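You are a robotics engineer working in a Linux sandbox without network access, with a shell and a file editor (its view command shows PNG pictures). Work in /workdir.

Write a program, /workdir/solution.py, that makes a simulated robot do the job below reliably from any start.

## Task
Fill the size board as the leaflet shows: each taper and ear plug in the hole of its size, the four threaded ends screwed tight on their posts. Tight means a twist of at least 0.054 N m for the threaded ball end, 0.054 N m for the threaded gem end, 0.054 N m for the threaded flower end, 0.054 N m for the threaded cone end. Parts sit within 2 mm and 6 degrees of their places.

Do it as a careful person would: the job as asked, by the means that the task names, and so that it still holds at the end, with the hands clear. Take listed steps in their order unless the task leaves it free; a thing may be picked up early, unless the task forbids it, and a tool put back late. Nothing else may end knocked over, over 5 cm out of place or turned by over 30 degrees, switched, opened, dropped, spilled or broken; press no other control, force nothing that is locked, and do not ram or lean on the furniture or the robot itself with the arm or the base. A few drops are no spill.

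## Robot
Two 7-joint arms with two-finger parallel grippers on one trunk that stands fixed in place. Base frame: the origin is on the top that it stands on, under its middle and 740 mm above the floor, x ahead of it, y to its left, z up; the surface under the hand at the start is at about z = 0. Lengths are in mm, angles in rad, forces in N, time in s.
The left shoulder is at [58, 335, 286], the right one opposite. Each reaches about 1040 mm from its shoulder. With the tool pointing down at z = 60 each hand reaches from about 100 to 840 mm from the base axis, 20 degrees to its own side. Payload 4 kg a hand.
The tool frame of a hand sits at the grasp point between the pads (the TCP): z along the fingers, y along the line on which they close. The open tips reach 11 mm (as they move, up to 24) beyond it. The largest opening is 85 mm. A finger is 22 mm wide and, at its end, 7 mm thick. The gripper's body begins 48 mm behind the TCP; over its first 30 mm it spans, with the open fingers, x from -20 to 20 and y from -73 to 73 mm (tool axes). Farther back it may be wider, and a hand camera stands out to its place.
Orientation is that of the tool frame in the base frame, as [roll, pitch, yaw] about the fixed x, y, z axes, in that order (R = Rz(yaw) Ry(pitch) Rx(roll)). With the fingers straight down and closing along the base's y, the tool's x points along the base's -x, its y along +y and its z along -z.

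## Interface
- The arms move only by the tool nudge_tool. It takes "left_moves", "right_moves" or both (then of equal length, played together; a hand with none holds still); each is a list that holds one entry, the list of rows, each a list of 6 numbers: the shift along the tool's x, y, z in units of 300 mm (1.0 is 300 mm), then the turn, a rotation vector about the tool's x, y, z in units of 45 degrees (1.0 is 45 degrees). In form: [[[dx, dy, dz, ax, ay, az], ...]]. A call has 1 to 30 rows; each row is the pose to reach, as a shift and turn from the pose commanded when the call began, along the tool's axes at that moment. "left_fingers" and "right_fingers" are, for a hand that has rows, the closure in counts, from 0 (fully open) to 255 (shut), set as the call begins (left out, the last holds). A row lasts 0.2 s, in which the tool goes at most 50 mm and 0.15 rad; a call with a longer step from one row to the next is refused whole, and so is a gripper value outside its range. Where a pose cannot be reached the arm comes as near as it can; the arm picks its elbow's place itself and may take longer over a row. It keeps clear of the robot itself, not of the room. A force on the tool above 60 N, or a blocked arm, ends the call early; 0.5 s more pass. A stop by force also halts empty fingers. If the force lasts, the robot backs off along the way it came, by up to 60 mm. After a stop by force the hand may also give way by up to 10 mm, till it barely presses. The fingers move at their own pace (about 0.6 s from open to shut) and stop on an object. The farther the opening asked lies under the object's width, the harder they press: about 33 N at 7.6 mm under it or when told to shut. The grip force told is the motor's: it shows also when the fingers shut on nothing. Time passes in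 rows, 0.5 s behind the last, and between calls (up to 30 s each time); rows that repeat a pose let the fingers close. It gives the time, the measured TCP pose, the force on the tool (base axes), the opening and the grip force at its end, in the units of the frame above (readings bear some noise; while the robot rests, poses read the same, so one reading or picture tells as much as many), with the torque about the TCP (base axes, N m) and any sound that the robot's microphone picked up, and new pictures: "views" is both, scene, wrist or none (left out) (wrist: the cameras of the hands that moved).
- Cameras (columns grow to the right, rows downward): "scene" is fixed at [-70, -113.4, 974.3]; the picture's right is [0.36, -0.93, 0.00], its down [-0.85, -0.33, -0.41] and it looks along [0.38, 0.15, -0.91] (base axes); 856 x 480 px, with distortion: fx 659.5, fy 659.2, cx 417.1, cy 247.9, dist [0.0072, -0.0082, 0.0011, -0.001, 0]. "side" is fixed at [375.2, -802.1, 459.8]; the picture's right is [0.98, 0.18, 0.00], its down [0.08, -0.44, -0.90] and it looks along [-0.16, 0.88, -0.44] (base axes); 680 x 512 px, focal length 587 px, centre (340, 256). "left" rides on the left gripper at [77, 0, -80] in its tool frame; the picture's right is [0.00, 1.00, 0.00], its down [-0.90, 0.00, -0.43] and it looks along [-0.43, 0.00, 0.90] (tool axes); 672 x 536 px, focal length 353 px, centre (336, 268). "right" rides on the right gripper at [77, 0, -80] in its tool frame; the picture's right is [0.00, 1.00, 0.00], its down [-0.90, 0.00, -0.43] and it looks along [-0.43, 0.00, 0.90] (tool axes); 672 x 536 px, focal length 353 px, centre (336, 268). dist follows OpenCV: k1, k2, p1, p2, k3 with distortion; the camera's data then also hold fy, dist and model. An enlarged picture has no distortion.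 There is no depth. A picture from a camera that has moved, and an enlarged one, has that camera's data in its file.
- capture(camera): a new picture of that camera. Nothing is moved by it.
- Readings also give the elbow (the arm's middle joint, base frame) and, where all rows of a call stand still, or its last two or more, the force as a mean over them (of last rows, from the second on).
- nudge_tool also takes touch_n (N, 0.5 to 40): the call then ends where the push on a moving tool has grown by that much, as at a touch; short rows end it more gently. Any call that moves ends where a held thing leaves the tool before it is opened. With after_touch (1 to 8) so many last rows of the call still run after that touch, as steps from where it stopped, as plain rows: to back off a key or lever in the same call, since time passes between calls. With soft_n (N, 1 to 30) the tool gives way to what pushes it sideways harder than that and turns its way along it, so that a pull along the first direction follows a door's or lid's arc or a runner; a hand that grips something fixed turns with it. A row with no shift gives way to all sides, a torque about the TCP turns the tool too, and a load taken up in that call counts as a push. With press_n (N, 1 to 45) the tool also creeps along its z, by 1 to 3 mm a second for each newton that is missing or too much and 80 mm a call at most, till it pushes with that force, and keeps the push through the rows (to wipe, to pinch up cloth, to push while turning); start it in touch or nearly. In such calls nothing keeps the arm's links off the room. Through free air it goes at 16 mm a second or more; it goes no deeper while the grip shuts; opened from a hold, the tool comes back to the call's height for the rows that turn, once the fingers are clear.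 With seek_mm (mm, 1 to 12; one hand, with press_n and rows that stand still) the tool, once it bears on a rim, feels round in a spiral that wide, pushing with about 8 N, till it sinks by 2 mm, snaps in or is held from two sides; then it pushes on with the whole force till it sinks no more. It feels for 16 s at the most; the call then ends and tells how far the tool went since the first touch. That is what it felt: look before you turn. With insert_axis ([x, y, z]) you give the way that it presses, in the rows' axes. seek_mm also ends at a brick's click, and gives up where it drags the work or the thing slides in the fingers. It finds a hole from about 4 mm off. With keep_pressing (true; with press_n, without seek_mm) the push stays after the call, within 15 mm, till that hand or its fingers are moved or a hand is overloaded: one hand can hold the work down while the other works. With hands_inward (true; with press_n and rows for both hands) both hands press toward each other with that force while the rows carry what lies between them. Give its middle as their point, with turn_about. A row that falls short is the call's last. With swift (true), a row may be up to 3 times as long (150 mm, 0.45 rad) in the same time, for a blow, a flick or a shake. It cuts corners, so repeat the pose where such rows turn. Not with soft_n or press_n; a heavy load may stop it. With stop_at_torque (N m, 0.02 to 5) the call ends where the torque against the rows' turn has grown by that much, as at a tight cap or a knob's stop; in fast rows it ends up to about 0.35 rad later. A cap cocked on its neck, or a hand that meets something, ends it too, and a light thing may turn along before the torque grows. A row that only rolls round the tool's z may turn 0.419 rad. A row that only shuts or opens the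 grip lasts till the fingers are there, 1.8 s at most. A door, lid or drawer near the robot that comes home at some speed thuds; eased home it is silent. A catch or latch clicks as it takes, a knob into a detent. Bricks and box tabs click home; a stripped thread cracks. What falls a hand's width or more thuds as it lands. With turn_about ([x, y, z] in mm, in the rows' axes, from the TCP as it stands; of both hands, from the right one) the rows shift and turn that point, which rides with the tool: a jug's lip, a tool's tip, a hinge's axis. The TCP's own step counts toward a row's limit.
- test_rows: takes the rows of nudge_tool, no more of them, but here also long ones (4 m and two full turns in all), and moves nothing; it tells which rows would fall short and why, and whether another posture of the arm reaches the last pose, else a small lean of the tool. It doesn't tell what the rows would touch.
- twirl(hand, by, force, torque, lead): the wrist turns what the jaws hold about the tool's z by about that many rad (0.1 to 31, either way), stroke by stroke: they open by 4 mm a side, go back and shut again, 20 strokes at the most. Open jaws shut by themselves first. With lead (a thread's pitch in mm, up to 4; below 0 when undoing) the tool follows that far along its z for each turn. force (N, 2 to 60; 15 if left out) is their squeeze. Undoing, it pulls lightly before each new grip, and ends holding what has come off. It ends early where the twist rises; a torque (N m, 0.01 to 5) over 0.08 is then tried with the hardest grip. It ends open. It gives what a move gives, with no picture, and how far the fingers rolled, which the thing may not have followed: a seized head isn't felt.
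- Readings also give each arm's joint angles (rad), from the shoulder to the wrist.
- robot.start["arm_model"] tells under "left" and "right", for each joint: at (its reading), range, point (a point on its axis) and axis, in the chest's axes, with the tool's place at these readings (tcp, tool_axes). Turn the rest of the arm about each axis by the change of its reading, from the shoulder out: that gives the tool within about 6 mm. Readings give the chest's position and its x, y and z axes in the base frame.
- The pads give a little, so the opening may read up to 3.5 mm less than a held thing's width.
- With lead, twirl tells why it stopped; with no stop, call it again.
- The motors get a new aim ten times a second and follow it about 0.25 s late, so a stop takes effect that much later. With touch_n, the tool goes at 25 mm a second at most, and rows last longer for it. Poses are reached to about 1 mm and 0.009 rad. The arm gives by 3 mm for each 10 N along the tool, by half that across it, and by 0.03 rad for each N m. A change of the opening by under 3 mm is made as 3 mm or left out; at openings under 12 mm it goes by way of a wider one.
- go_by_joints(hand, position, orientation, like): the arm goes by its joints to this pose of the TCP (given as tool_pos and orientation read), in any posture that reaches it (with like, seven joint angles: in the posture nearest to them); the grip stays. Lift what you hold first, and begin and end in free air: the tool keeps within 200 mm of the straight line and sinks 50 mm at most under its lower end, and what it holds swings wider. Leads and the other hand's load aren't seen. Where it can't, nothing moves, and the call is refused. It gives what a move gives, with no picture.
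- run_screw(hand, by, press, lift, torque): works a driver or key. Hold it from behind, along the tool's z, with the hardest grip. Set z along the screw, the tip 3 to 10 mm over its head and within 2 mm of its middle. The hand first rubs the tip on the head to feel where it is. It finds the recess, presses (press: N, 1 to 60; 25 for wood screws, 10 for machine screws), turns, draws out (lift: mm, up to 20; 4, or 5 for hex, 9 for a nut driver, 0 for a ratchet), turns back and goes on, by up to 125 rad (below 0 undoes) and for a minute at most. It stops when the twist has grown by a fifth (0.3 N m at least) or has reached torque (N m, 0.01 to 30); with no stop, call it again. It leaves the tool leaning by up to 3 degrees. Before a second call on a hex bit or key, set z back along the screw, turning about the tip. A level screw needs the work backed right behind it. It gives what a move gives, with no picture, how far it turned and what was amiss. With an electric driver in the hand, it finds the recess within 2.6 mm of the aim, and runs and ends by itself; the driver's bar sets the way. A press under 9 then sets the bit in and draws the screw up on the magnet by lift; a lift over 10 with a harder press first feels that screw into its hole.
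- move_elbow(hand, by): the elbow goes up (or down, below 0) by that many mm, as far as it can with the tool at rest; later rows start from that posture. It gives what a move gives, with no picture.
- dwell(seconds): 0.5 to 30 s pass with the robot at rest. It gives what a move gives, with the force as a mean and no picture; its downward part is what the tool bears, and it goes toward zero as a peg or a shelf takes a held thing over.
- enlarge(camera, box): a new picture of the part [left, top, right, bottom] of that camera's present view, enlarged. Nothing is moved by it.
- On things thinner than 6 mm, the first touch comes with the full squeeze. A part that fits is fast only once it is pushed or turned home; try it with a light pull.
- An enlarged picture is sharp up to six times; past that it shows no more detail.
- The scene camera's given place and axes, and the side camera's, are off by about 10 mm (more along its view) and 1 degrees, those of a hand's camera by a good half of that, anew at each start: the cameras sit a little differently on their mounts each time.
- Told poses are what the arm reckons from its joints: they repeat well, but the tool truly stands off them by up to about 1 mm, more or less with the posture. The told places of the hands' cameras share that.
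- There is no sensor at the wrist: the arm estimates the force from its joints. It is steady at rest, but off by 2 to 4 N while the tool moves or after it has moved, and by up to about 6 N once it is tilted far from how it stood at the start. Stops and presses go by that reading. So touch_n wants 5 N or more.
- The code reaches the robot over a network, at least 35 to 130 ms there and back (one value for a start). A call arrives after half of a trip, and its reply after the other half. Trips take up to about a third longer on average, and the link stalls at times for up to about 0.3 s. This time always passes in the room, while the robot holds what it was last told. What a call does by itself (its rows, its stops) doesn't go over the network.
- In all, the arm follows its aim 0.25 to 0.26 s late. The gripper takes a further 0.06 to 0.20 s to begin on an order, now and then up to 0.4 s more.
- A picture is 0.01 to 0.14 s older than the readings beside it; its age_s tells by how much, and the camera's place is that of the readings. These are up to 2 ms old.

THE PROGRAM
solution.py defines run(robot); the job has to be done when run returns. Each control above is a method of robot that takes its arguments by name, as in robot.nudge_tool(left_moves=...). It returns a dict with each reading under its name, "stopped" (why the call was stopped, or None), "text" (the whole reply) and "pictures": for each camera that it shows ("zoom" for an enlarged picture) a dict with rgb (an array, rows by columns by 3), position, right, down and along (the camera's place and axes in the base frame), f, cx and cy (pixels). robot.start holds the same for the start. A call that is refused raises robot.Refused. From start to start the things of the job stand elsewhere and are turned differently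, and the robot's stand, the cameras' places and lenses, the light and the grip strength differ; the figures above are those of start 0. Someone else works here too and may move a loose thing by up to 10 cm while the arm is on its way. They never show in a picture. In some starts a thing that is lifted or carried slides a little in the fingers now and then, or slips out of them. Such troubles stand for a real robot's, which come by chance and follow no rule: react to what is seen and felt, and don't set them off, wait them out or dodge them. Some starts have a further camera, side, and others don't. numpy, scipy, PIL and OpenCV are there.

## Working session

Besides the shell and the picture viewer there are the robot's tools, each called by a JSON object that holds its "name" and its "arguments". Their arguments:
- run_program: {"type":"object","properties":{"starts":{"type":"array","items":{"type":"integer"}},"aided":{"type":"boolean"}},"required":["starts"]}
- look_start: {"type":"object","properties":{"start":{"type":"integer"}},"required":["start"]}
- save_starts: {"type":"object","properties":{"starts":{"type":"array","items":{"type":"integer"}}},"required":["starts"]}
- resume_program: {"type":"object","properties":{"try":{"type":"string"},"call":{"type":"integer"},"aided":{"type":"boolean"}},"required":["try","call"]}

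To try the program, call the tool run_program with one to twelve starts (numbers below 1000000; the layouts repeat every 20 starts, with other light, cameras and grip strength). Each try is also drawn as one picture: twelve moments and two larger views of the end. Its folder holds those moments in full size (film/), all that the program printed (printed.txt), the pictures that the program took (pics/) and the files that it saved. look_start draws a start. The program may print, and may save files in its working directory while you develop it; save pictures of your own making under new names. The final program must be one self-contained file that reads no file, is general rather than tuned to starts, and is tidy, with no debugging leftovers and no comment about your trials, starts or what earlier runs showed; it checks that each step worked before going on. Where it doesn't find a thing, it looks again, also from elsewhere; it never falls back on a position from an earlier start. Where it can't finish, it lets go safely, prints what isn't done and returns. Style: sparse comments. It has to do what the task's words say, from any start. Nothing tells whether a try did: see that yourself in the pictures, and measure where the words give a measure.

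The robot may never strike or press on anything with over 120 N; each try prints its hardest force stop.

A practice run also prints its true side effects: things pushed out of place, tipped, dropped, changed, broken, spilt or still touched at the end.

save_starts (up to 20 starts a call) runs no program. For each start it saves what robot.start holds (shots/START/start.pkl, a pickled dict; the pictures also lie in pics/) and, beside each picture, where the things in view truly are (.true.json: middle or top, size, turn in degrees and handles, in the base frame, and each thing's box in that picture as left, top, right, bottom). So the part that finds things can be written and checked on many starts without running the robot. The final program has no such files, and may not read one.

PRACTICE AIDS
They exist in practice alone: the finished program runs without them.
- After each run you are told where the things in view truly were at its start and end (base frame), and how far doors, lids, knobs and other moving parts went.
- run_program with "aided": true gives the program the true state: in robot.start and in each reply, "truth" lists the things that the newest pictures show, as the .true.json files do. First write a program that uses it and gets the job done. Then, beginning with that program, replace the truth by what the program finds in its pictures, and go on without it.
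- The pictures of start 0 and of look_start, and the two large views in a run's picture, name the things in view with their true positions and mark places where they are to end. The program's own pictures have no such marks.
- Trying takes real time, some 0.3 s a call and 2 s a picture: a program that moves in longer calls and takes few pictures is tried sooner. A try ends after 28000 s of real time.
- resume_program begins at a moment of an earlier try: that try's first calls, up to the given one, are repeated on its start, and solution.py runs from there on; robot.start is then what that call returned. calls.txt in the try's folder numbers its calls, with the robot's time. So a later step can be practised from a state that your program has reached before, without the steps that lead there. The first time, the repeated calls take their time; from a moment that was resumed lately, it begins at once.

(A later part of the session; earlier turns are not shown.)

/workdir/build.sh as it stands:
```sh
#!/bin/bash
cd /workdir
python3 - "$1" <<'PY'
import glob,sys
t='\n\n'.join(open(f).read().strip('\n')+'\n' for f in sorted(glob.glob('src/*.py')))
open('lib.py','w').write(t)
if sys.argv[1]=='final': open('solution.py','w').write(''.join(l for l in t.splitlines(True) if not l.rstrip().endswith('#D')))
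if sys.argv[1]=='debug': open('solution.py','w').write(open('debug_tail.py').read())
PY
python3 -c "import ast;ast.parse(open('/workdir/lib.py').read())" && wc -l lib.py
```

{"name": "run_program", "arguments": {"starts": [17,18,19,28,33,34,21,27]}}

```text
start 17: the program ran to its end; ended at 2269 s after 956 calls; force stops 0; side effects: none; picture: runs/022_start17/film.png
truly, at the start (base frame, mm): stretching taper middle [295.0, 163.0, 37.0], turned -103.0 degrees; stone ear plug middle [175.0, -75.0, 10.0], turned 160.0 degrees; stretching taper middle [346.0, 175.0, 38.0], turned -103.0 degrees; stone ear plug middle [90.0, -149.0, 10.0], turned 142.0 degrees; stretching taper middle [285.0, 119.0, 40.0], turned -103.0 degrees; stone ear plug middle [462.0, -304.0, 10.0], turned -36.0 degrees; stretching taper middle [327.0, 87.0, 41.0], turned -103.0 degrees; stone ear plug middle [446.0, -148.0, 10.0], turned -116.0 degrees; stretching taper middle [177.0, 183.0, 39.0], turned 114.0 degrees; stone ear plug middle [308.0, -446.0, 10.0], turned -98.0 degrees; threaded ball end middle [169.0, -366.0, 7.0], turned -137.0 degrees; threaded gem end middle [165.0, -306.0, 8.0], turned -95.0 degrees; threaded flower end middle [365.0, -336.0, 16.0], turned -46.0 degrees; threaded cone end middle [360.0, -279.0, 16.0], turned 74.0 degrees; pompom keyring middle [649.0, -500.0, 309.0], turned -89.0 degrees; leaflet middle [588.0, -29.0, 133.0], turned -92.0 degrees
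truly, at the end (base frame, mm): stretching taper middle [356.0, 4.0, 47.0], turned -146.0 degrees; stone ear plug middle [309.0, 4.0, 24.0], turned -178.0 degrees; stretching taper middle [356.0, -38.0, 48.0], turned -150.0 degrees; stone ear plug middle [309.0, -38.0, 24.0], turned 178.0 degrees; stretching taper middle [356.0, -80.0, 50.0], turned -160.0 degrees; stone ear plug middle [309.0, -80.0, 24.0], turned -18.0 degrees; stretching taper middle [356.0, -122.0, 51.0], turned -160.0 degrees; stone ear plug middle [309.0, -122.0, 24.0], turned 87.0 degrees; stretching taper middle [356.0, -164.0, 53.0], turned 65.0 degrees; stone ear plug middle [309.0, -164.0, 24.0], turned 40.0 degrees; threaded ball end middle [250.0, -5.0, 37.0], turned -33.0 degrees; threaded gem end middle [250.0, -55.0, 34.0], turned 66.0 degrees; threaded flower end middle [250.0, -104.0, 33.0], turned 16.0 degrees; threaded cone end middle [250.0, -155.0, 37.0], turned 175.0 degrees; pompom keyring middle [649.0, -500.0, 309.0], turned -89.0 degrees; suede tassel middle [649.0, 430.0, 305.0], turned -96.0 degrees
Setback with the 20 mm ear plug: stopped in row 2 (right hand): the held thing left the tool; the commanded pose is now the measured one.
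Setback with the 20 mm ear plug: it was elsewhere.

start 18: the program ran to its end; ended at 1938 s after 817 calls; force stops 0; side effects: none; picture: runs/022_start18/film.png
truly, at the start (base frame, mm): stretching taper middle [282.0, 369.0, 37.0], turned -86.0 degrees; stone ear plug middle [410.0, -166.0, 10.0], turned -170.0 degrees; stretching taper middle [328.0, 395.0, 38.0], turned -86.0 degrees; stone ear plug middle [155.0, 52.0, 10.0], turned 39.0 degrees; stretching taper middle [285.0, 324.0, 40.0], turned -86.0 degrees; stone ear plug middle [422.0, -89.0, 10.0], turned -113.0 degrees; stretching taper middle [334.0, 305.0, 41.0], turned -86.0 degrees; stone ear plug middle [131.0, -218.0, 10.0], turned 153.0 degrees; stretching taper middle [137.0, 293.0, 39.0], turned -102.0 degrees; stone ear plug middle [98.0, 49.0, 10.0], turned 166.0 degrees; threaded ball end middle [352.0, -290.0, 7.0], turned -179.0 degrees; threaded gem end middle [288.0, -278.0, 8.0], turned 60.0 degrees; threaded flower end middle [215.0, -285.0, 7.0], turned 90.0 degrees; threaded cone end middle [404.0, -263.0, 6.0], turned -85.0 degrees; suede tassel middle [649.0, 490.0, 305.0], turned -91.0 degrees; suede tassel middle [649.0, 400.0, 305.0], turned -86.0 degrees
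truly, at the end (base frame, mm): stretching taper middle [356.0, 154.0, 47.0], turned 167.0 degrees; stone ear plug middle [309.0, 154.0, 24.0], turned -21.0 degrees; stretching taper middle [356.0, 112.0, 48.0], turned -147.0 degrees; stone ear plug middle [309.0, 111.0, 24.0], turned -36.0 degrees; stretching taper middle [356.0, 70.0, 50.0], turned -126.0 degrees; stone ear plug middle [309.0, 70.0, 24.0], turned 15.0 degrees; stretching taper middle [356.0, 28.0, 51.0], turned -121.0 degrees; stone ear plug middle [308.0, 27.0, 24.0], turned -77.0 degrees; stretching taper middle [356.0, -14.0, 53.0], turned -146.0 degrees; stone ear plug middle [308.0, -14.0, 24.0], turned -64.0 degrees; threaded ball end middle [250.0, 145.0, 37.0], turned -46.0 degrees; threaded gem end middle [250.0, 95.0, 34.0], turned 71.0 degrees; threaded flower end middle [249.0, 45.0, 33.0], turned 110.0 degrees; threaded cone end middle [250.0, -5.0, 37.0], turned 162.0 degrees; pompom keyring middle [649.0, -440.0, 309.0], turned -84.0 degrees; suede tassel middle [649.0, 490.0, 305.0], turned -91.0 degrees
Setback with the threaded ball end: the threaded ball end isn't where it was.

start 19: the program ran to its end; ended at 1628 s after 699 calls; force stops 0; side effects: none; picture: runs/022_start19/film.png
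truly, at the start (base frame, mm): stretching taper middle [345.0, 247.0, 37.0], turned -121.0 degrees; stone ear plug middle [414.0, -149.0, 10.0], turned -81.0 degrees; stretching taper middle [398.0, 241.0, 38.0], turned -121.0 degrees; stone ear plug middle [90.0, -47.0, 10.0], turned -76.0 degrees; stretching taper middle [322.0, 208.0, 40.0], turned -121.0 degrees; stone ear plug middle [191.0, -58.0, 10.0], turned 155.0 degrees; stretching taper middle [351.0, 164.0, 41.0], turned -121.0 degrees; stone ear plug middle [146.0, -197.0, 10.0], turned 52.0 degrees; stretching taper middle [127.0, 26.0, 39.0], turned -54.0 degrees; stone ear plug middle [454.0, -264.0, 10.0], turned 14.0 degrees; threaded ball end middle [463.0, -94.0, 7.0], turned 51.0 degrees; threaded gem end middle [463.0, -20.0, 8.0], turned 174.0 degrees; threaded flower end middle [257.0, -310.0, 16.0], turned -98.0 degrees; threaded cone end middle [142.0, -249.0, 6.0], turned -80.0 degrees; pompom keyring middle [649.0, -360.0, 309.0], turned -94.0 degrees; leaflet middle [599.0, -19.0, 133.0], turned -89.0 degrees
truly, at the end (base frame, mm): stretching taper middle [356.0, 54.0, 47.0], turned 135.0 degrees; stone ear plug middle [309.0, 54.0, 24.0], turned -41.0 degrees; stretching taper middle [356.0, 12.0, 48.0], turned 168.0 degrees; stone ear plug middle [309.0, 12.0, 24.0], turned 112.0 degrees; stretching taper middle [356.0, -30.0, 50.0], turned -134.0 degrees; stone ear plug middle [309.0, -30.0, 24.0], turned -55.0 degrees; stretching taper middle [356.0, -72.0, 51.0], turned 178.0 degrees; stone ear plug middle [309.0, -72.0, 24.0], turned -127.0 degrees; stretching taper middle [356.0, -114.0, 53.0], turned -96.0 degrees; stone ear plug middle [309.0, -114.0, 24.0], turned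 110.0 degrees; threaded ball end middle [250.0, 45.0, 37.0], turned -24.0 degrees; threaded gem end middle [250.0, -5.0, 34.0], turned 132.0 degrees; threaded flower end middle [251.0, -55.0, 33.0], turned -91.0 degrees; threaded cone end middle [250.0, -105.0, 37.0], turned -102.0 degrees; pompom keyring middle [649.0, -540.0, 309.0], turned -84.0 degrees; pompom keyring middle [649.0, -450.0, 309.0], turned -89.0 degrees

start 28: the program ran to its end; ended at 2029 s after 830 calls; force stops 0; side effects: none; picture: runs/022_start28/film.png
truly, at the start (base frame, mm): stretching taper middle [198.0, 324.0, 37.0], turned -104.0 degrees; stone ear plug middle [133.0, -40.0, 10.0], turned 147.0 degrees; stretching taper middle [250.0, 334.0, 38.0], turned -104.0 degrees; stone ear plug middle [142.0, -325.0, 10.0], turned 3.0 degrees; stretching taper middle [187.0, 280.0, 40.0], turned -104.0 degrees; stone ear plug middle [44.0, -171.0, 10.0], turned 120.0 degrees; stretching taper middle [228.0, 247.0, 41.0], turned -104.0 degrees; stone ear plug middle [400.0, -152.0, 19.0], turned 95.0 degrees; stretching taper middle [321.0, 437.0, 39.0], turned 144.0 degrees; stone ear plug middle [147.0, 101.0, 10.0], turned -180.0 degrees; threaded ball end middle [346.0, -76.0, 7.0], turned 18.0 degrees; threaded gem end middle [130.0, 64.0, 8.0], turned -34.0 degrees; threaded flower end middle [420.0, -73.0, 7.0], turned 109.0 degrees; threaded cone end middle [263.0, -88.0, 6.0], turned -70.0 degrees; leaflet middle [561.0, 25.0, 133.0], turned -92.0 degrees; suede tassel middle [649.0, 400.0, 305.0], turned -86.0 degrees
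truly, at the end (base frame, mm): stretching taper middle [355.0, 154.0, 47.0], turned 112.0 degrees; stone ear plug middle [309.0, 154.0, 24.0], turned -72.0 degrees; stretching taper middle [356.0, 112.0, 48.0], turned -102.0 degrees; stone ear plug middle [309.0, 112.0, 24.0], turned -113.0 degrees; stretching taper middle [356.0, 70.0, 50.0], turned -126.0 degrees; stone ear plug middle [309.0, 69.0, 24.0], turned -161.0 degrees; stretching taper middle [356.0, 28.0, 51.0], turned -120.0 degrees; stone ear plug middle [309.0, 28.0, 24.0], turned -175.0 degrees; stretching taper middle [356.0, -14.0, 53.0], turned 68.0 degrees; stone ear plug middle [309.0, -14.0, 24.0], turned 75.0 degrees; threaded ball end middle [250.0, 145.0, 37.0], turned 129.0 degrees; threaded gem end middle [250.0, 95.0, 34.0], turned -93.0 degrees; threaded flower end middle [249.0, 45.0, 33.0], turned 46.0 degrees; threaded cone end middle [250.0, -5.0, 37.0], turned -35.0 degrees; pompom keyring middle [649.0, -440.0, 309.0], turned -84.0 degrees; suede tassel middle [649.0, 490.0, 305.0], turned -91.0 degrees
Setback with the threaded ball end: the threaded ball end isn't where it was.

start 33: the program ran to its end; ended at 1939 s after 818 calls; force stops 0; side effects: none; picture: runs/022_start33/film.png
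truly, at the start (base frame, mm): stretching taper middle [238.0, 335.0, 37.0], turned -92.0 degrees; stone ear plug middle [77.0, 29.0, 10.0], turned -119.0 degrees; stretching taper middle [286.0, 356.0, 38.0], turned -92.0 degrees; stone ear plug middle [407.0, -152.0, 10.0], turned -78.0 degrees; stretching taper middle [236.0, 290.0, 40.0], turned -92.0 degrees; stone ear plug middle [198.0, -58.0, 10.0], turned -159.0 degrees; stretching taper middle [284.0, 266.0, 41.0], turned -92.0 degrees; stone ear plug middle [122.0, 36.0, 10.0], turned -170.0 degrees; stretching taper middle [417.0, -13.0, 39.0], turned -6.0 degrees; stone ear plug middle [357.0, -239.0, 19.0], turned -37.0 degrees; threaded ball end middle [157.0, -120.0, 7.0], turned 37.0 degrees; threaded gem end middle [181.0, -206.0, 8.0], turned -21.0 degrees; threaded flower end middle [189.0, 37.0, 7.0], turned 124.0 degrees; threaded cone end middle [175.0, -13.0, 6.0], turned 43.0 degrees; pompom keyring middle [649.0, -260.0, 309.0], turned -94.0 degrees; pompom keyring middle [649.0, -350.0, 309.0], turned -89.0 degrees
truly, at the end (base frame, mm): stretching taper middle [356.0, 154.0, 47.0], turned 123.0 degrees; stone ear plug middle [310.0, 154.0, 24.0], turned 50.0 degrees; stretching taper middle [356.0, 112.0, 48.0], turned -159.0 degrees; stone ear plug middle [310.0, 112.0, 24.0], turned 109.0 degrees; stretching taper middle [356.0, 70.0, 50.0], turned -129.0 degrees; stone ear plug middle [309.0, 70.0, 24.0], turned -89.0 degrees; stretching taper middle [356.0, 28.0, 51.0], turned -108.0 degrees; stone ear plug middle [309.0, 28.0, 24.0], turned -67.0 degrees; stretching taper middle [356.0, -14.0, 53.0], turned -93.0 degrees; stone ear plug middle [309.0, -14.0, 24.0], turned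 180.0 degrees; threaded ball end middle [250.0, 145.0, 37.0], turned -94.0 degrees; threaded gem end middle [250.0, 95.0, 34.0], turned 129.0 degrees; threaded flower end middle [250.0, 44.0, 33.0], turned 134.0 degrees; threaded cone end middle [250.0, -5.0, 37.0], turned -116.0 degrees; pompom keyring middle [649.0, -440.0, 309.0], turned -84.0 degrees; pompom keyring middle [649.0, -350.0, 309.0], turned -89.0 degrees
Setback with the threaded gem end: the threaded gem end slid in the fingers.

start 34: the program ran to its end; ended at 1997 s after 865 calls; force stops 0; side effects: none; picture: runs/022_start34/film.png
truly, at the start (base frame, mm): stretching taper middle [268.0, 238.0, 37.0], turned -92.0 degrees; stone ear plug middle [229.0, -328.0, 19.0], turned 90.0 degrees; stretching taper middle [317.0, 259.0, 38.0], turned -92.0 degrees; stone ear plug middle [198.0, -235.0, 8.0], turned -90.0 degrees; stretching taper middle [267.0, 193.0, 40.0], turned -92.0 degrees; stone ear plug middle [432.0, -70.0, 10.0], turned -24.0 degrees; stretching taper middle [314.0, 170.0, 41.0], turned -92.0 degrees; stone ear plug middle [303.0, -392.0, 10.0], turned 105.0 degrees; stretching taper middle [146.0, 14.0, 39.0], turned -165.0 degrees; stone ear plug middle [48.0, -168.0, 10.0], turned 153.0 degrees; threaded ball end middle [135.0, -147.0, 7.0], turned 176.0 degrees; threaded gem end middle [201.0, -186.0, 7.0], turned -74.0 degrees; threaded flower end middle [243.0, -252.0, 16.0], turned -64.0 degrees; threaded cone end middle [139.0, -335.0, 6.0], turned 131.0 degrees; pompom keyring middle [649.0, -360.0, 309.0], turned -94.0 degrees; pompom keyring middle [649.0, -450.0, 309.0], turned -89.0 degrees
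truly, at the end (base frame, mm): stretching taper middle [356.0, 54.0, 47.0], turned 26.0 degrees; stone ear plug middle [309.0, 54.0, 24.0], turned -154.0 degrees; stretching taper middle [356.0, 12.0, 48.0], turned -123.0 degrees; stone ear plug middle [309.0, 12.0, 24.0], turned 113.0 degrees; stretching taper middle [356.0, -30.0, 50.0], turned -161.0 degrees; stone ear plug middle [309.0, -30.0, 24.0], turned -24.0 degrees; stretching taper middle [356.0, -72.0, 51.0], turned -113.0 degrees; stone ear plug middle [309.0, -72.0, 24.0], turned -68.0 degrees; stretching taper middle [355.0, -114.0, 53.0], turned 149.0 degrees; stone ear plug middle [309.0, -114.0, 24.0], turned -70.0 degrees; threaded ball end middle [250.0, 45.0, 37.0], turned 177.0 degrees; threaded gem end middle [250.0, -5.0, 34.0], turned -21.0 degrees; threaded flower end middle [250.0, -55.0, 33.0], turned -53.0 degrees; threaded cone end middle [250.0, -105.0, 37.0], turned -114.0 degrees; suede tassel middle [649.0, 480.0, 305.0], turned -96.0 degrees; suede tassel middle [649.0, 390.0, 305.0], turned -91.0 degrees
Setback with the threaded ball end: stopped (right hand): the held thing left the tool; the commanded pose is now the measured one.

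start 21: the program ran to its end; ended at 2037 s after 907 calls; force stops 0; side effects: none; picture: runs/022_start21/film.png
truly, at the start (base frame, mm): stretching taper middle [371.0, 211.0, 37.0], turned -91.0 degrees; stone ear plug middle [198.0, -276.0, 7.0], turned -90.0 degrees; stretching taper middle [420.0, 232.0, 38.0], turned -91.0 degrees; stone ear plug middle [162.0, -300.0, 10.0], turned 168.0 degrees; stretching taper middle [370.0, 166.0, 40.0], turned -91.0 degrees; stone ear plug middle [131.0, -248.0, 10.0], turned -43.0 degrees; stretching taper middle [417.0, 142.0, 41.0], turned -91.0 degrees; stone ear plug middle [163.0, -171.0, 10.0], turned -82.0 degrees; stretching taper middle [230.0, 241.0, 39.0], turned -7.0 degrees; stone ear plug middle [180.0, -55.0, 10.0], turned -57.0 degrees; threaded ball end middle [395.0, -305.0, 7.0], turned 30.0 degrees; threaded gem end middle [410.0, -236.0, 8.0], turned 102.0 degrees; threaded flower end middle [145.0, -134.0, 7.0], turned -171.0 degrees; threaded cone end middle [360.0, -465.0, 6.0], turned 176.0 degrees; pompom keyring middle [649.0, -410.0, 309.0], turned -94.0 degrees; leaflet middle [551.0, -123.0, 133.0], turned -92.0 degrees
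truly, at the end (base frame, mm): stretching taper middle [356.0, 3.0, 47.0], turned -154.0 degrees; stone ear plug middle [309.0, 4.0, 24.0], turned 154.0 degrees; stretching taper middle [355.0, -39.0, 48.0], turned -86.0 degrees; stone ear plug middle [309.0, -39.0, 24.0], turned -23.0 degrees; stretching taper middle [356.0, -80.0, 50.0], turned -159.0 degrees; stone ear plug middle [309.0, -80.0, 24.0], turned -135.0 degrees; stretching taper middle [356.0, -123.0, 51.0], turned 170.0 degrees; stone ear plug middle [309.0, -123.0, 24.0], turned -44.0 degrees; stretching taper middle [356.0, -165.0, 53.0], turned -40.0 degrees; stone ear plug middle [309.0, -164.0, 24.0], turned -89.0 degrees; threaded ball end middle [250.0, -6.0, 37.0], turned 77.0 degrees; threaded gem end middle [250.0, -56.0, 34.0], turned -14.0 degrees; threaded flower end middle [250.0, -106.0, 33.0], turned -143.0 degrees; threaded cone end middle [250.0, -156.0, 37.0], turned -138.0 degrees; pompom keyring middle [649.0, -500.0, 309.0], turned -89.0 degrees; suede tassel middle [649.0, 430.0, 305.0], turned -96.0 degrees

start 27: the program ran to its end; ended at 2377 s after 972 calls; force stops 0; side effects: none; picture: runs/022_start27/film.png
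truly, at the start (base frame, mm): stretching taper middle [201.0, 367.0, 37.0], turned -112.0 degrees; stone ear plug middle [80.0, -35.0, 10.0], turned -165.0 degrees; stretching taper middle [254.0, 370.0, 38.0], turned -112.0 degrees; stone ear plug middle [361.0, -230.0, 10.0], turned -104.0 degrees; stretching taper middle [184.0, 325.0, 40.0], turned -112.0 degrees; stone ear plug middle [166.0, -278.0, 10.0], turned 65.0 degrees; stretching taper middle [220.0, 286.0, 41.0], turned -112.0 degrees; stone ear plug middle [222.0, -292.0, 10.0], turned -145.0 degrees; stretching taper middle [322.0, 307.0, 39.0], turned -23.0 degrees; stone ear plug middle [390.0, -171.0, 10.0], turned -110.0 degrees; threaded ball end middle [299.0, -219.0, 16.0], turned 13.0 degrees; threaded gem end middle [115.0, 70.0, 8.0], turned -29.0 degrees; threaded flower end middle [34.0, -97.0, 7.0], turned 0.0 degrees; threaded cone end middle [108.0, -187.0, 6.0], turned -174.0 degrees; suede tassel middle [599.0, 400.0, 305.0], turned -86.0 degrees; suede tassel middle [599.0, 490.0, 305.0], turned -91.0 degrees
truly, at the end (base frame, mm): stretching taper middle [306.0, 154.0, 47.0], turned -177.0 degrees; stone ear plug middle [259.0, 154.0, 24.0], turned -14.0 degrees; stretching taper middle [306.0, 112.0, 48.0], turned -114.0 degrees; stone ear plug middle [259.0, 112.0, 24.0], turned 80.0 degrees; stretching taper middle [306.0, 70.0, 50.0], turned -144.0 degrees; stone ear plug middle [259.0, 70.0, 24.0], turned -177.0 degrees; stretching taper middle [306.0, 28.0, 51.0], turned -138.0 degrees; stone ear plug middle [259.0, 28.0, 24.0], turned -49.0 degrees; stretching taper middle [306.0, -14.0, 53.0], turned -70.0 degrees; stone ear plug middle [259.0, -14.0, 24.0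], turned -36.0 degrees; threaded ball end middle [200.0, 145.0, 37.0], turned -169.0 degrees; threaded gem end middle [200.0, 95.0, 34.0], turned -98.0 degrees; threaded flower end middle [200.0, 44.0, 33.0], turned -174.0 degrees; threaded cone end middle [200.0, -5.0, 37.0], turned -146.0 degrees; pompom keyring middle [599.0, -440.0, 309.0], turned -84.0 degrees; suede tassel middle [599.0, 490.0, 305.0], turned -91.0 degrees
Setback with the threaded ball end: it was elsewhere.
```

View /workdir/runs/022_start34/film.png

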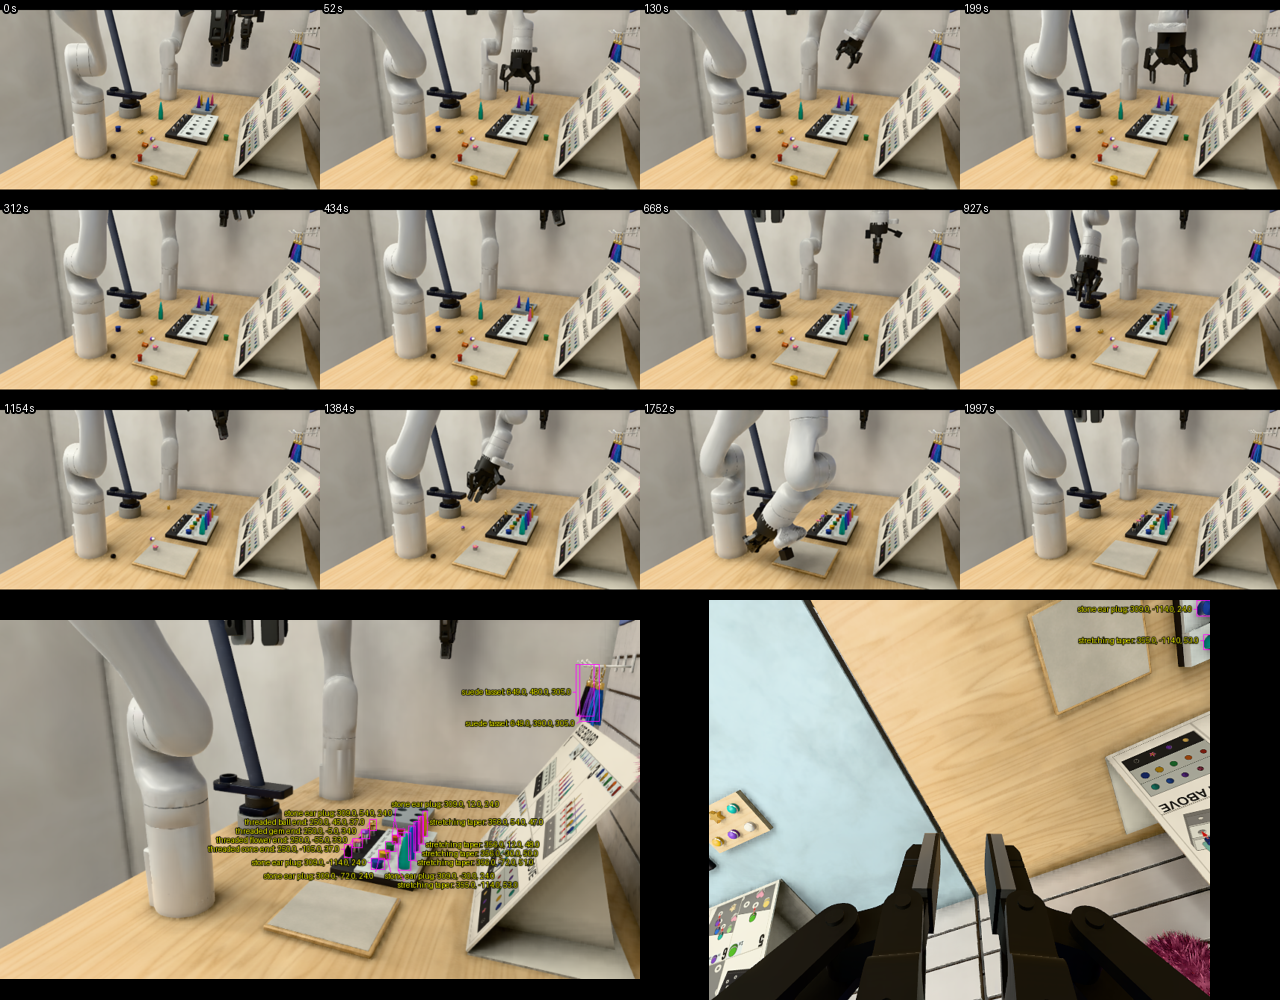

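```bash
cd /workdir; cp solution.py bak/solution_022.py; cat tmp/stats.py | head -40
```

```text
import sys,glob,re,numpy as np
np.set_printoptions(precision=1,suppress=True,linewidth=170)
def vec(l,k=0): return np.array(re.findall(r'\[([^\]]*)\]',l)[k].replace(',',' ').split(),float)
T={}; C={}
for d in sorted(sum([glob.glob(f'/workdir/runs/{a}_start*') for a in sys.argv[1:]],[])):
    name=''; s=d.split('start')[1]; last={}
    for l in open(d+'/trace.txt'):
        w=l.split()
        if not w: continue
        if w[0]=='PART': name=' '.join(w[1:-1]); t=w[-1]; fam='taper' if 'taper' in name else 'plug' if 'plug' in name else 'end'
        if w[0]=='plan': goal=w[2]
        if w[0]=='grip': last['w']=float(w[1])
        if w[0]=='held':
            v=vec(l,1); r=vec(l,2); wd=float(w[-1])
            if np.linalg.norm(v)>2.2 or abs(r[1])>7 or abs(wd-last['w'])>.8: print(s,t,name,goal,l.strip(),'was',last['w'])
            last['w']=wd
        if w[0] in('touch','press','seek'): T.setdefault((fam,w[0]),[]).append(vec(l))
        if w[0]=='check': C.setdefault(' '.join(w[1:-2]),[]).append((float(w[-2]),float(w[-1])-float(w[-2])))
        if w[0]=='down' and abs(vec(l)[2])>2: print(s,t,name,goal,l.strip())
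for k,v in sorted(T.items()): v=np.array(v); print(k,len(v),'xy',np.percentile(np.linalg.norm(v[:,:2],axis=1),[50,90,100]),'z',np.percentile(v[:,2],[0,10,50,90,100]))
for k,v in sorted(C.items()): v=np.array(v); print(k,len(v),'min',np.sort(v[:,0])[:2].tolist(),'gap',np.sort(v[:,1])[-2:].round(2).tolist())
```

```bash
cd /workdir; ./build.sh debug; ls DROP 2>/dev/null
```

```text
1959 lib.py
```

{"name": "run_program", "arguments": {"starts": [142,263,384,405,529,650,771,892]}}

```text
start 142: the program ran to its end; ended at 2230 s after 926 calls; force stops 0; side effects: none; picture: runs/023_start142/film.png
truly, at the start (base frame, mm): stretching taper middle [306.0, 240.0, 37.0], turned -96.0 degrees; stone ear plug middle [314.0, -290.0, 19.0], turned 115.0 degrees; stretching taper middle [357.0, 257.0, 38.0], turned -96.0 degrees; stone ear plug middle [343.0, -436.0, 10.0], turned -16.0 degrees; stretching taper middle [301.0, 195.0, 40.0], turned -96.0 degrees; stone ear plug middle [140.0, -296.0, 10.0], turned 107.0 degrees; stretching taper middle [347.0, 167.0, 41.0], turned -96.0 degrees; stone ear plug middle [134.0, -139.0, 10.0], turned 46.0 degrees; stretching taper middle [203.0, 149.0, 39.0], turned 60.0 degrees; stone ear plug middle [314.0, -238.0, 19.0], turned -35.0 degrees; threaded ball end middle [145.0, -350.0, 7.0], turned -66.0 degrees; threaded gem end middle [194.0, -53.0, 8.0], turned -165.0 degrees; threaded flower end middle [152.0, -94.0, 7.0], turned -11.0 degrees; threaded cone end middle [411.0, 89.0, 6.0], turned 165.0 degrees; suede tassel middle [649.0, 300.0, 305.0], turned -86.0 degrees; leaflet middle [541.0, -16.0, 133.0], turned -90.0 degrees
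truly, at the end (base frame, mm): stretching taper middle [355.0, 54.0, 47.0], turned -38.0 degrees; stone ear plug middle [309.0, 53.0, 24.0], turned -127.0 degrees; stretching taper middle [356.0, 12.0, 48.0], turned -149.0 degrees; stone ear plug middle [309.0, 11.0, 24.0], turned -143.0 degrees; stretching taper middle [356.0, -31.0, 50.0], turned -153.0 degrees; stone ear plug middle [309.0, -31.0, 24.0], turned 18.0 degrees; stretching taper middle [356.0, -72.0, 51.0], turned -169.0 degrees; stone ear plug middle [309.0, -73.0, 24.0], turned 177.0 degrees; stretching taper middle [356.0, -115.0, 53.0], turned -39.0 degrees; stone ear plug middle [309.0, -115.0, 24.0], turned 71.0 degrees; threaded ball end middle [249.0, 44.0, 37.0], turned -105.0 degrees; threaded gem end middle [250.0, -6.0, 34.0], turned -102.0 degrees; threaded flower end middle [251.0, -56.0, 33.0], turned -124.0 degrees; threaded cone end middle [250.0, -106.0, 37.0], turned -162.0 degrees; pompom keyring middle [649.0, -540.0, 309.0], turned -84.0 degrees; pompom keyring middle [649.0, -450.0, 309.0], turned -89.0 degrees
Setback with the threaded flower end: the threaded flower end isn't where it was.
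REFUSED it found no way there; nothing moved
Setback with the threaded flower end: it was elsewhere.
END real 1340 cpu 109

start 263: the program ran to its end; ended at 1819 s after 819 calls; force stops 0; side effects: none; picture: runs/023_start263/film.png
truly, at the start (base frame, mm): stretching taper middle [343.0, 241.0, 37.0], turned -116.0 degrees; stone ear plug middle [257.0, -423.0, 10.0], turned 91.0 degrees; stretching taper middle [396.0, 240.0, 38.0], turned -116.0 degrees; stone ear plug middle [419.0, 38.0, 10.0], turned 10.0 degrees; stretching taper middle [323.0, 201.0, 40.0], turned -116.0 degrees; stone ear plug middle [423.0, -163.0, 10.0], turned -12.0 degrees; stretching taper middle [357.0, 159.0, 41.0], turned -116.0 degrees; stone ear plug middle [301.0, -384.0, 10.0], turned -84.0 degrees; stretching taper middle [72.0, 47.0, 39.0], turned -27.0 degrees; stone ear plug middle [455.0, -332.0, 10.0], turned 35.0 degrees; threaded ball end middle [400.0, -286.0, 7.0], turned 121.0 degrees; threaded gem end middle [147.0, -10.0, 8.0], turned 85.0 degrees; threaded flower end middle [421.0, -75.0, 7.0], turned 124.0 degrees; threaded cone end middle [191.0, -379.0, 6.0], turned 84.0 degrees; suede tassel middle [649.0, 300.0, 305.0], turned -86.0 degrees; suede tassel middle [649.0, 390.0, 305.0], turned -91.0 degrees
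truly, at the end (base frame, mm): stretching taper middle [356.0, 53.0, 47.0], turned 132.0 degrees; stone ear plug middle [309.0, 54.0, 24.0], turned -149.0 degrees; stretching taper middle [356.0, 11.0, 48.0], turned 173.0 degrees; stone ear plug middle [309.0, 12.0, 24.0], turned -1.0 degrees; stretching taper middle [356.0, -31.0, 50.0], turned -138.0 degrees; stone ear plug middle [309.0, -31.0, 24.0], turned 125.0 degrees; stretching taper middle [356.0, -73.0, 51.0], turned 178.0 degrees; stone ear plug middle [309.0, -72.0, 24.0], turned 9.0 degrees; stretching taper middle [356.0, -115.0, 53.0], turned 138.0 degrees; stone ear plug middle [309.0, -114.0, 24.0], turned -82.0 degrees; threaded ball end middle [250.0, 45.0, 37.0], turned -9.0 degrees; threaded gem end middle [250.0, -5.0, 34.0], turned 36.0 degrees; threaded flower end middle [250.0, -56.0, 33.0], turned -156.0 degrees; threaded cone end middle [250.0, -105.0, 37.0], turned 73.0 degrees; pompom keyring middle [649.0, -540.0, 309.0], turned -84.0 degrees; pompom keyring middle [649.0, -450.0, 309.0], turned -89.0 degrees
END real 1099 cpu 82

start 384: the program ran to its end; ended at 2171 s after 924 calls; force stops 0; side effects: none; picture: runs/023_start384/film.png
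truly, at the start (base frame, mm): stretching taper middle [220.0, 150.0, 37.0], turned -80.0 degrees; stone ear plug middle [242.0, -478.0, 10.0], turned -53.0 degrees; stretching taper middle [263.0, 181.0, 38.0], turned -80.0 degrees; stone ear plug middle [381.0, -361.0, 10.0], turned -97.0 degrees; stretching taper middle [228.0, 106.0, 40.0], turned -80.0 degrees; stone ear plug middle [116.0, -149.0, 10.0], turned -56.0 degrees; stretching taper middle [279.0, 92.0, 41.0], turned -80.0 degrees; stone ear plug middle [63.0, -137.0, 10.0], turned 55.0 degrees; stretching taper middle [190.0, 2.0, 39.0], turned 10.0 degrees; stone ear plug middle [275.0, -254.0, 19.0], turned -103.0 degrees; threaded ball end middle [388.0, -258.0, 7.0], turned 1.0 degrees; threaded gem end middle [433.0, -166.0, 8.0], turned 102.0 degrees; threaded flower end middle [422.0, -319.0, 7.0], turned -1.0 degrees; threaded cone end middle [318.0, -474.0, 6.0], turned -95.0 degrees; pompom keyring middle [649.0, -410.0, 309.0], turned -94.0 degrees; leaflet middle [567.0, -63.0, 133.0], turned -91.0 degrees
truly, at the end (base frame, mm): stretching taper middle [356.0, 4.0, 47.0], turned 31.0 degrees; stone ear plug middle [309.0, 4.0, 24.0], turned -58.0 degrees; stretching taper middle [356.0, -38.0, 48.0], turned -158.0 degrees; stone ear plug middle [309.0, -39.0, 24.0], turned 72.0 degrees; stretching taper middle [356.0, -81.0, 50.0], turned -157.0 degrees; stone ear plug middle [309.0, -81.0, 24.0], turned -11.0 degrees; stretching taper middle [356.0, -123.0, 51.0], turned -133.0 degrees; stone ear plug middle [309.0, -122.0, 24.0], turned -41.0 degrees; stretching taper middle [356.0, -165.0, 53.0], turned -36.0 degrees; stone ear plug middle [309.0, -165.0, 24.0], turned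 -81.0 degrees; threaded ball end middle [250.0, -6.0, 37.0], turned -12.0 degrees; threaded gem end middle [250.0, -56.0, 34.0], turned -128.0 degrees; threaded flower end middle [249.0, -106.0, 33.0], turned 73.0 degrees; threaded cone end middle [250.0, -156.0, 37.0], turned -154.0 degrees; pompom keyring middle [649.0, -500.0, 309.0], turned -89.0 degrees; suede tassel middle [649.0, 430.0, 305.0], turned -96.0 degrees
Setback with the 12 mm ear plug: stopped in row 2 (right hand): the held thing left the tool; the commanded pose is now the measured one.
Setback with the 18 mm ear plug: the 18 mm ear plug isn't where it was.
Setback with the 18 mm ear plug: it was elsewhere.
END real 1258 cpu 104

start 405: the program ran to its end; ended at 1859 s after 783 calls; force stops 0; side effects: none; picture: runs/023_start405/film.png
truly, at the start (base frame, mm): stretching taper middle [216.0, 345.0, 37.0], turned -53.0 degrees; stone ear plug middle [105.0, -22.0, 10.0], turned 92.0 degrees; stretching taper middle [241.0, 391.0, 38.0], turned -53.0 degrees; stone ear plug middle [410.0, -297.0, 10.0], turned 18.0 degrees; stretching taper middle [243.0, 309.0, 40.0], turned -53.0 degrees; stone ear plug middle [175.0, 55.0, 10.0], turned 33.0 degrees; stretching taper middle [295.0, 319.0, 41.0], turned -53.0 degrees; stone ear plug middle [421.0, -244.0, 10.0], turned -5.0 degrees; stretching taper middle [386.0, 303.0, 39.0], turned 70.0 degrees; stone ear plug middle [119.0, 71.0, 10.0], turned 137.0 degrees; threaded ball end middle [141.0, -127.0, 7.0], turned 33.0 degrees; threaded gem end middle [349.0, -251.0, 17.0], turned -132.0 degrees; threaded flower end middle [274.0, -360.0, 7.0], turned 55.0 degrees; threaded cone end middle [254.0, -113.0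, 16.0], turned 4.0 degrees; pompom keyring middle [649.0, -260.0, 309.0], turned -94.0 degrees; pompom keyring middle [649.0, -350.0, 309.0], turned -89.0 degrees
truly, at the end (base frame, mm): stretching taper middle [356.0, 154.0, 47.0], turned -63.0 degrees; stone ear plug middle [309.0, 154.0, 24.0], turned -43.0 degrees; stretching taper middle [356.0, 112.0, 48.0], turned -57.0 degrees; stone ear plug middle [309.0, 112.0, 24.0], turned 150.0 degrees; stretching taper middle [357.0, 70.0, 50.0], turned -124.0 degrees; stone ear plug middle [309.0, 70.0, 24.0], turned -36.0 degrees; stretching taper middle [356.0, 28.0, 51.0], turned -65.0 degrees; stone ear plug middle [309.0, 28.0, 24.0], turned 118.0 degrees; stretching taper middle [356.0, -14.0, 53.0], turned 37.0 degrees; stone ear plug middle [309.0, -14.0, 24.0], turned -55.0 degrees; threaded ball end middle [250.0, 145.0, 37.0], turned -94.0 degrees; threaded gem end middle [250.0, 95.0, 34.0], turned -61.0 degrees; threaded flower end middle [249.0, 45.0, 33.0], turned 67.0 degrees; threaded cone end middle [250.0, -5.0, 37.0], turned -60.0 degrees; pompom keyring middle [649.0, -440.0, 309.0], turned -84.0 degrees; suede tassel middle [649.0, 490.0, 305.0], turned -91.0 degrees
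END real 1133 cpu 77

start 529: the program ran to its end; ended at 1816 s after 743 calls; force stops 0; side effects: none; picture: runs/023_start529/film.png
truly, at the start (base frame, mm): stretching taper middle [261.0, 249.0, 37.0], turned -80.0 degrees; stone ear plug middle [60.0, 69.0, 10.0], turned -137.0 degrees; stretching taper middle [304.0, 280.0, 38.0], turned -80.0 degrees; stone ear plug middle [270.0, -267.0, 19.0], turned -13.0 degrees; stretching taper middle [269.0, 205.0, 40.0], turned -80.0 degrees; stone ear plug middle [324.0, -365.0, 10.0], turned -151.0 degrees; stretching taper middle [321.0, 191.0, 41.0], turned -80.0 degrees; stone ear plug middle [220.0, -208.0, 19.0], turned -131.0 degrees; stretching taper middle [160.0, 237.0, 39.0], turned 61.0 degrees; stone ear plug middle [418.0, -205.0, 10.0], turned 148.0 degrees; threaded ball end middle [266.0, -182.0, 16.0], turned 167.0 degrees; threaded gem end middle [275.0, -315.0, 8.0], turned 95.0 degrees; threaded flower end middle [128.0, 117.0, 7.0], turned -136.0 degrees; threaded cone end middle [85.0, -172.0, 6.0], turned 87.0 degrees; pompom keyring middle [599.0, -310.0, 309.0], turned -94.0 degrees; suede tassel middle [599.0, 350.0, 305.0], turned -86.0 degrees
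truly, at the end (base frame, mm): stretching taper middle [306.0, 104.0, 47.0], turned 123.0 degrees; stone ear plug middle [259.0, 104.0, 24.0], turned -31.0 degrees; stretching taper middle [306.0, 62.0, 48.0], turned -95.0 degrees; stone ear plug middle [259.0, 62.0, 24.0], turned 108.0 degrees; stretching taper middle [306.0, 20.0, 50.0], turned -131.0 degrees; stone ear plug middle [259.0, 20.0, 24.0], turned 131.0 degrees; stretching taper middle [306.0, -22.0, 51.0], turned -108.0 degrees; stone ear plug middle [259.0, -22.0, 24.0], turned -5.0 degrees; stretching taper middle [306.0, -64.0, 53.0], turned 23.0 degrees; stone ear plug middle [259.0, -64.0, 24.0], turned -129.0 degrees; threaded ball end middle [200.0, 95.0, 37.0], turned -143.0 degrees; threaded gem end middle [200.0, 45.0, 34.0], turned 95.0 degrees; threaded flower end middle [201.0, -6.0, 33.0], turned -143.0 degrees; threaded cone end middle [200.0, -55.0, 37.0], turned 142.0 degrees; pompom keyring middle [599.0, -490.0, 309.0], turned -84.0 degrees; suede tassel middle [599.0, 530.0, 305.0], turned -96.0 degrees
END real 1103 cpu 86

start 650: the program ran to its end; ended at 2327 s after 982 calls; force stops 0; side effects: none; picture: runs/023_start650/film.png
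truly, at the start (base frame, mm): stretching taper middle [350.0, 340.0, 37.0], turned -127.0 degrees; stone ear plug middle [419.0, -87.0, 10.0], turned -106.0 degrees; stretching taper middle [402.0, 329.0, 38.0], turned -127.0 degrees; stone ear plug middle [276.0, -323.0, 10.0], turned 2.0 degrees; stretching taper middle [323.0, 304.0, 40.0], turned -127.0 degrees; stone ear plug middle [91.0, -150.0, 10.0], turned 57.0 degrees; stretching taper middle [348.0, 257.0, 41.0], turned -127.0 degrees; stone ear plug middle [141.0, -38.0, 10.0], turned 119.0 degrees; stretching taper middle [199.0, 171.0, 39.0], turned -106.0 degrees; stone ear plug middle [425.0, -137.0, 10.0], turned 175.0 degrees; threaded ball end middle [76.0, -66.0, 7.0], turned 103.0 degrees; threaded gem end middle [431.0, 10.0, 8.0], turned -42.0 degrees; threaded flower end middle [398.0, -213.0, 7.0], turned -136.0 degrees; threaded cone end middle [187.0, -110.0, 5.0], turned 62.0 degrees; pompom keyring middle [649.0, -260.0, 309.0], turned -94.0 degrees; pompom keyring middle [649.0, -350.0, 309.0], turned -89.0 degrees
truly, at the end (base frame, mm): stretching taper middle [356.0, 154.0, 47.0], turned 152.0 degrees; stone ear plug middle [309.0, 154.0, 24.0], turned -36.0 degrees; stretching taper middle [356.0, 112.0, 48.0], turned -144.0 degrees; stone ear plug middle [309.0, 112.0, 24.0], turned -2.0 degrees; stretching taper middle [356.0, 70.0, 50.0], turned -158.0 degrees; stone ear plug middle [309.0, 70.0, 24.0], turned -173.0 degrees; stretching taper middle [356.0, 28.0, 51.0], turned 171.0 degrees; stone ear plug middle [309.0, 28.0, 24.0], turned -101.0 degrees; stretching taper middle [356.0, -14.0, 53.0], turned 169.0 degrees; stone ear plug middle [308.0, -14.0, 24.0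], turned 17.0 degrees; threaded ball end middle [250.0, 145.0, 37.0], turned -65.0 degrees; threaded gem end middle [250.0, 95.0, 34.0], turned -56.0 degrees; threaded flower end middle [250.0, 46.0, 33.0], turned -38.0 degrees; threaded cone end middle [250.0, -5.0, 37.0], turned 152.0 degrees; pompom keyring middle [649.0, -440.0, 309.0], turned -84.0 degrees; pompom keyring middle [649.0, -350.0, 309.0], turned -89.0 degrees
Setback with the 14 mm ear plug: stopped (left hand): the held thing left the tool; the commanded pose is now the measured one.
Setback with the 14 mm ear plug: it was elsewhere.
Setback with the threaded cone end: stopped (right hand): the held thing left the tool; the commanded pose is now the measured one.
Setback with the threaded cone end: it was elsewhere.
END real 1331 cpu 114

start 771: the program ran to its end; ended at 2758 s after 1105 calls; force stops 0; side effects: none; picture: runs/023_start771/film.png
truly, at the start (base frame, mm): stretching taper middle [206.0, 181.0, 37.0], turned -73.0 degrees; stone ear plug middle [391.0, -305.0, 10.0], turned 114.0 degrees; stretching taper middle [245.0, 216.0, 38.0], turned -73.0 degrees; stone ear plug middle [435.0, -284.0, 10.0], turned 41.0 degrees; stretching taper middle [219.0, 138.0, 40.0], turned -73.0 degrees; stone ear plug middle [372.0, -221.0, 10.0], turned 23.0 degrees; stretching taper middle [271.0, 130.0, 41.0], turned -73.0 degrees; stone ear plug middle [422.0, -227.0, 10.0], turned 110.0 degrees; stretching taper middle [393.0, 78.0, 39.0], turned -149.0 degrees; stone ear plug middle [417.0, -372.0, 10.0], turned 178.0 degrees; threaded ball end middle [167.0, -226.0, 7.0], turned -147.0 degrees; threaded gem end middle [418.0, -476.0, 8.0], turned 19.0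 degrees; threaded flower end middle [146.0, -94.0, 7.0], turned 76.0 degrees; threaded cone end middle [163.0, -402.0, 16.0], turned 35.0 degrees; pompom keyring middle [649.0, -500.0, 309.0], turned -89.0 degrees; pompom keyring middle [649.0, -410.0, 309.0], turned -94.0 degrees
truly, at the end (base frame, mm): stretching taper middle [356.0, 3.0, 47.0], turned -65.0 degrees; stone ear plug middle [309.0, 4.0, 24.0], turned -94.0 degrees; stretching taper middle [356.0, -38.0, 48.0], turned -102.0 degrees; stone ear plug middle [309.0, -38.0, 24.0], turned 118.0 degrees; stretching taper middle [356.0, -80.0, 50.0], turned -138.0 degrees; stone ear plug middle [309.0, -81.0, 24.0], turned 70.0 degrees; stretching taper middle [356.0, -123.0, 51.0], turned -132.0 degrees; stone ear plug middle [309.0, -122.0, 24.0], turned -47.0 degrees; stretching taper middle [356.0, -165.0, 53.0], turned 135.0 degrees; stone ear plug middle [308.0, -164.0, 24.0], turned 57.0 degrees; threaded ball end middle [250.0, -6.0, 37.0], turned -178.0 degrees; threaded gem end middle [250.0, -56.0, 34.0], turned 80.0 degrees; threaded flower end middle [249.0, -105.0, 33.0], turned 64.0 degrees; threaded cone end middle [250.0, -156.0, 37.0], turned -144.0 degrees; pompom keyring middle [649.0, -500.0, 309.0], turned -89.0 degrees; suede tassel middle [649.0, 430.0, 305.0], turned -96.0 degrees
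Setback with the threaded gem end: stopped (right hand): the held thing left the tool; the commanded pose is now the measured one.
Setback with the threaded gem end: it isn't found.
Setback with the threaded gem end: it isn't found.
Setback with the threaded gem end: it was elsewhere.
Setback with the threaded gem end: it was elsewhere.
END real 1443 cpu 126

start 892: the program ran to its end; ended at 2185 s after 876 calls; force stops 0; side effects: none; picture: runs/023_start892/film.png
truly, at the start (base frame, mm): stretching taper middle [246.0, 206.0, 37.0], turned -83.0 degrees; stone ear plug middle [104.0, -243.0, 10.0], turned -155.0 degrees; stretching taper middle [291.0, 234.0, 38.0], turned -83.0 degrees; stone ear plug middle [140.0, -230.0, 10.0], turned -92.0 degrees; stretching taper middle [252.0, 161.0, 40.0], turned -83.0 degrees; stone ear plug middle [368.0, -387.0, 10.0], turned -116.0 degrees; stretching taper middle [302.0, 145.0, 41.0], turned -83.0 degrees; stone ear plug middle [189.0, -1.0, 10.0], turned -144.0 degrees; stretching taper middle [410.0, 70.0, 39.0], turned 48.0 degrees; stone ear plug middle [264.0, -185.0, 19.0], turned 135.0 degrees; threaded ball end middle [399.0, -268.0, 7.0], turned 176.0 degrees; threaded gem end middle [421.0, -58.0, 8.0], turned -95.0 degrees; threaded flower end middle [425.0, -1.0, 7.0], turned -62.0 degrees; threaded cone end middle [462.0, -359.0, 6.0], turned 140.0 degrees; pompom keyring middle [649.0, -360.0, 309.0], turned -94.0 degrees; pompom keyring middle [649.0, -450.0, 309.0], turned -89.0 degrees
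truly, at the end (base frame, mm): stretching taper middle [356.0, 54.0, 47.0], turned -178.0 degrees; stone ear plug middle [309.0, 54.0, 24.0], turned -72.0 degrees; stretching taper middle [356.0, 12.0, 48.0], turned -93.0 degrees; stone ear plug middle [309.0, 12.0, 24.0], turned 38.0 degrees; stretching taper middle [356.0, -30.0, 50.0], turned -141.0 degrees; stone ear plug middle [309.0, -30.0, 24.0], turned 107.0 degrees; stretching taper middle [356.0, -72.0, 51.0], turned -92.0 degrees; stone ear plug middle [309.0, -72.0, 24.0], turned 3.0 degrees; stretching taper middle [356.0, -114.0, 53.0], turned -18.0 degrees; stone ear plug middle [309.0, -114.0, 24.0], turned -118.0 degrees; threaded ball end middle [250.0, 45.0, 37.0], turned 152.0 degrees; threaded gem end middle [250.0, -5.0, 34.0], turned -139.0 degrees; threaded flower end middle [251.0, -55.0, 33.0], turned -79.0 degrees; threaded cone end middle [250.0, -105.0, 37.0], turned -110.0 degrees; pompom keyring middle [649.0, -540.0, 309.0], turned -84.0 degrees; pompom keyring middle [649.0, -450.0, 309.0], turned -89.0 degrees
Setback with the threaded ball end: the threaded ball end isn't where it was.
Setback with the threaded ball end: it was elsewhere.
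END real 1279 cpu 108
```

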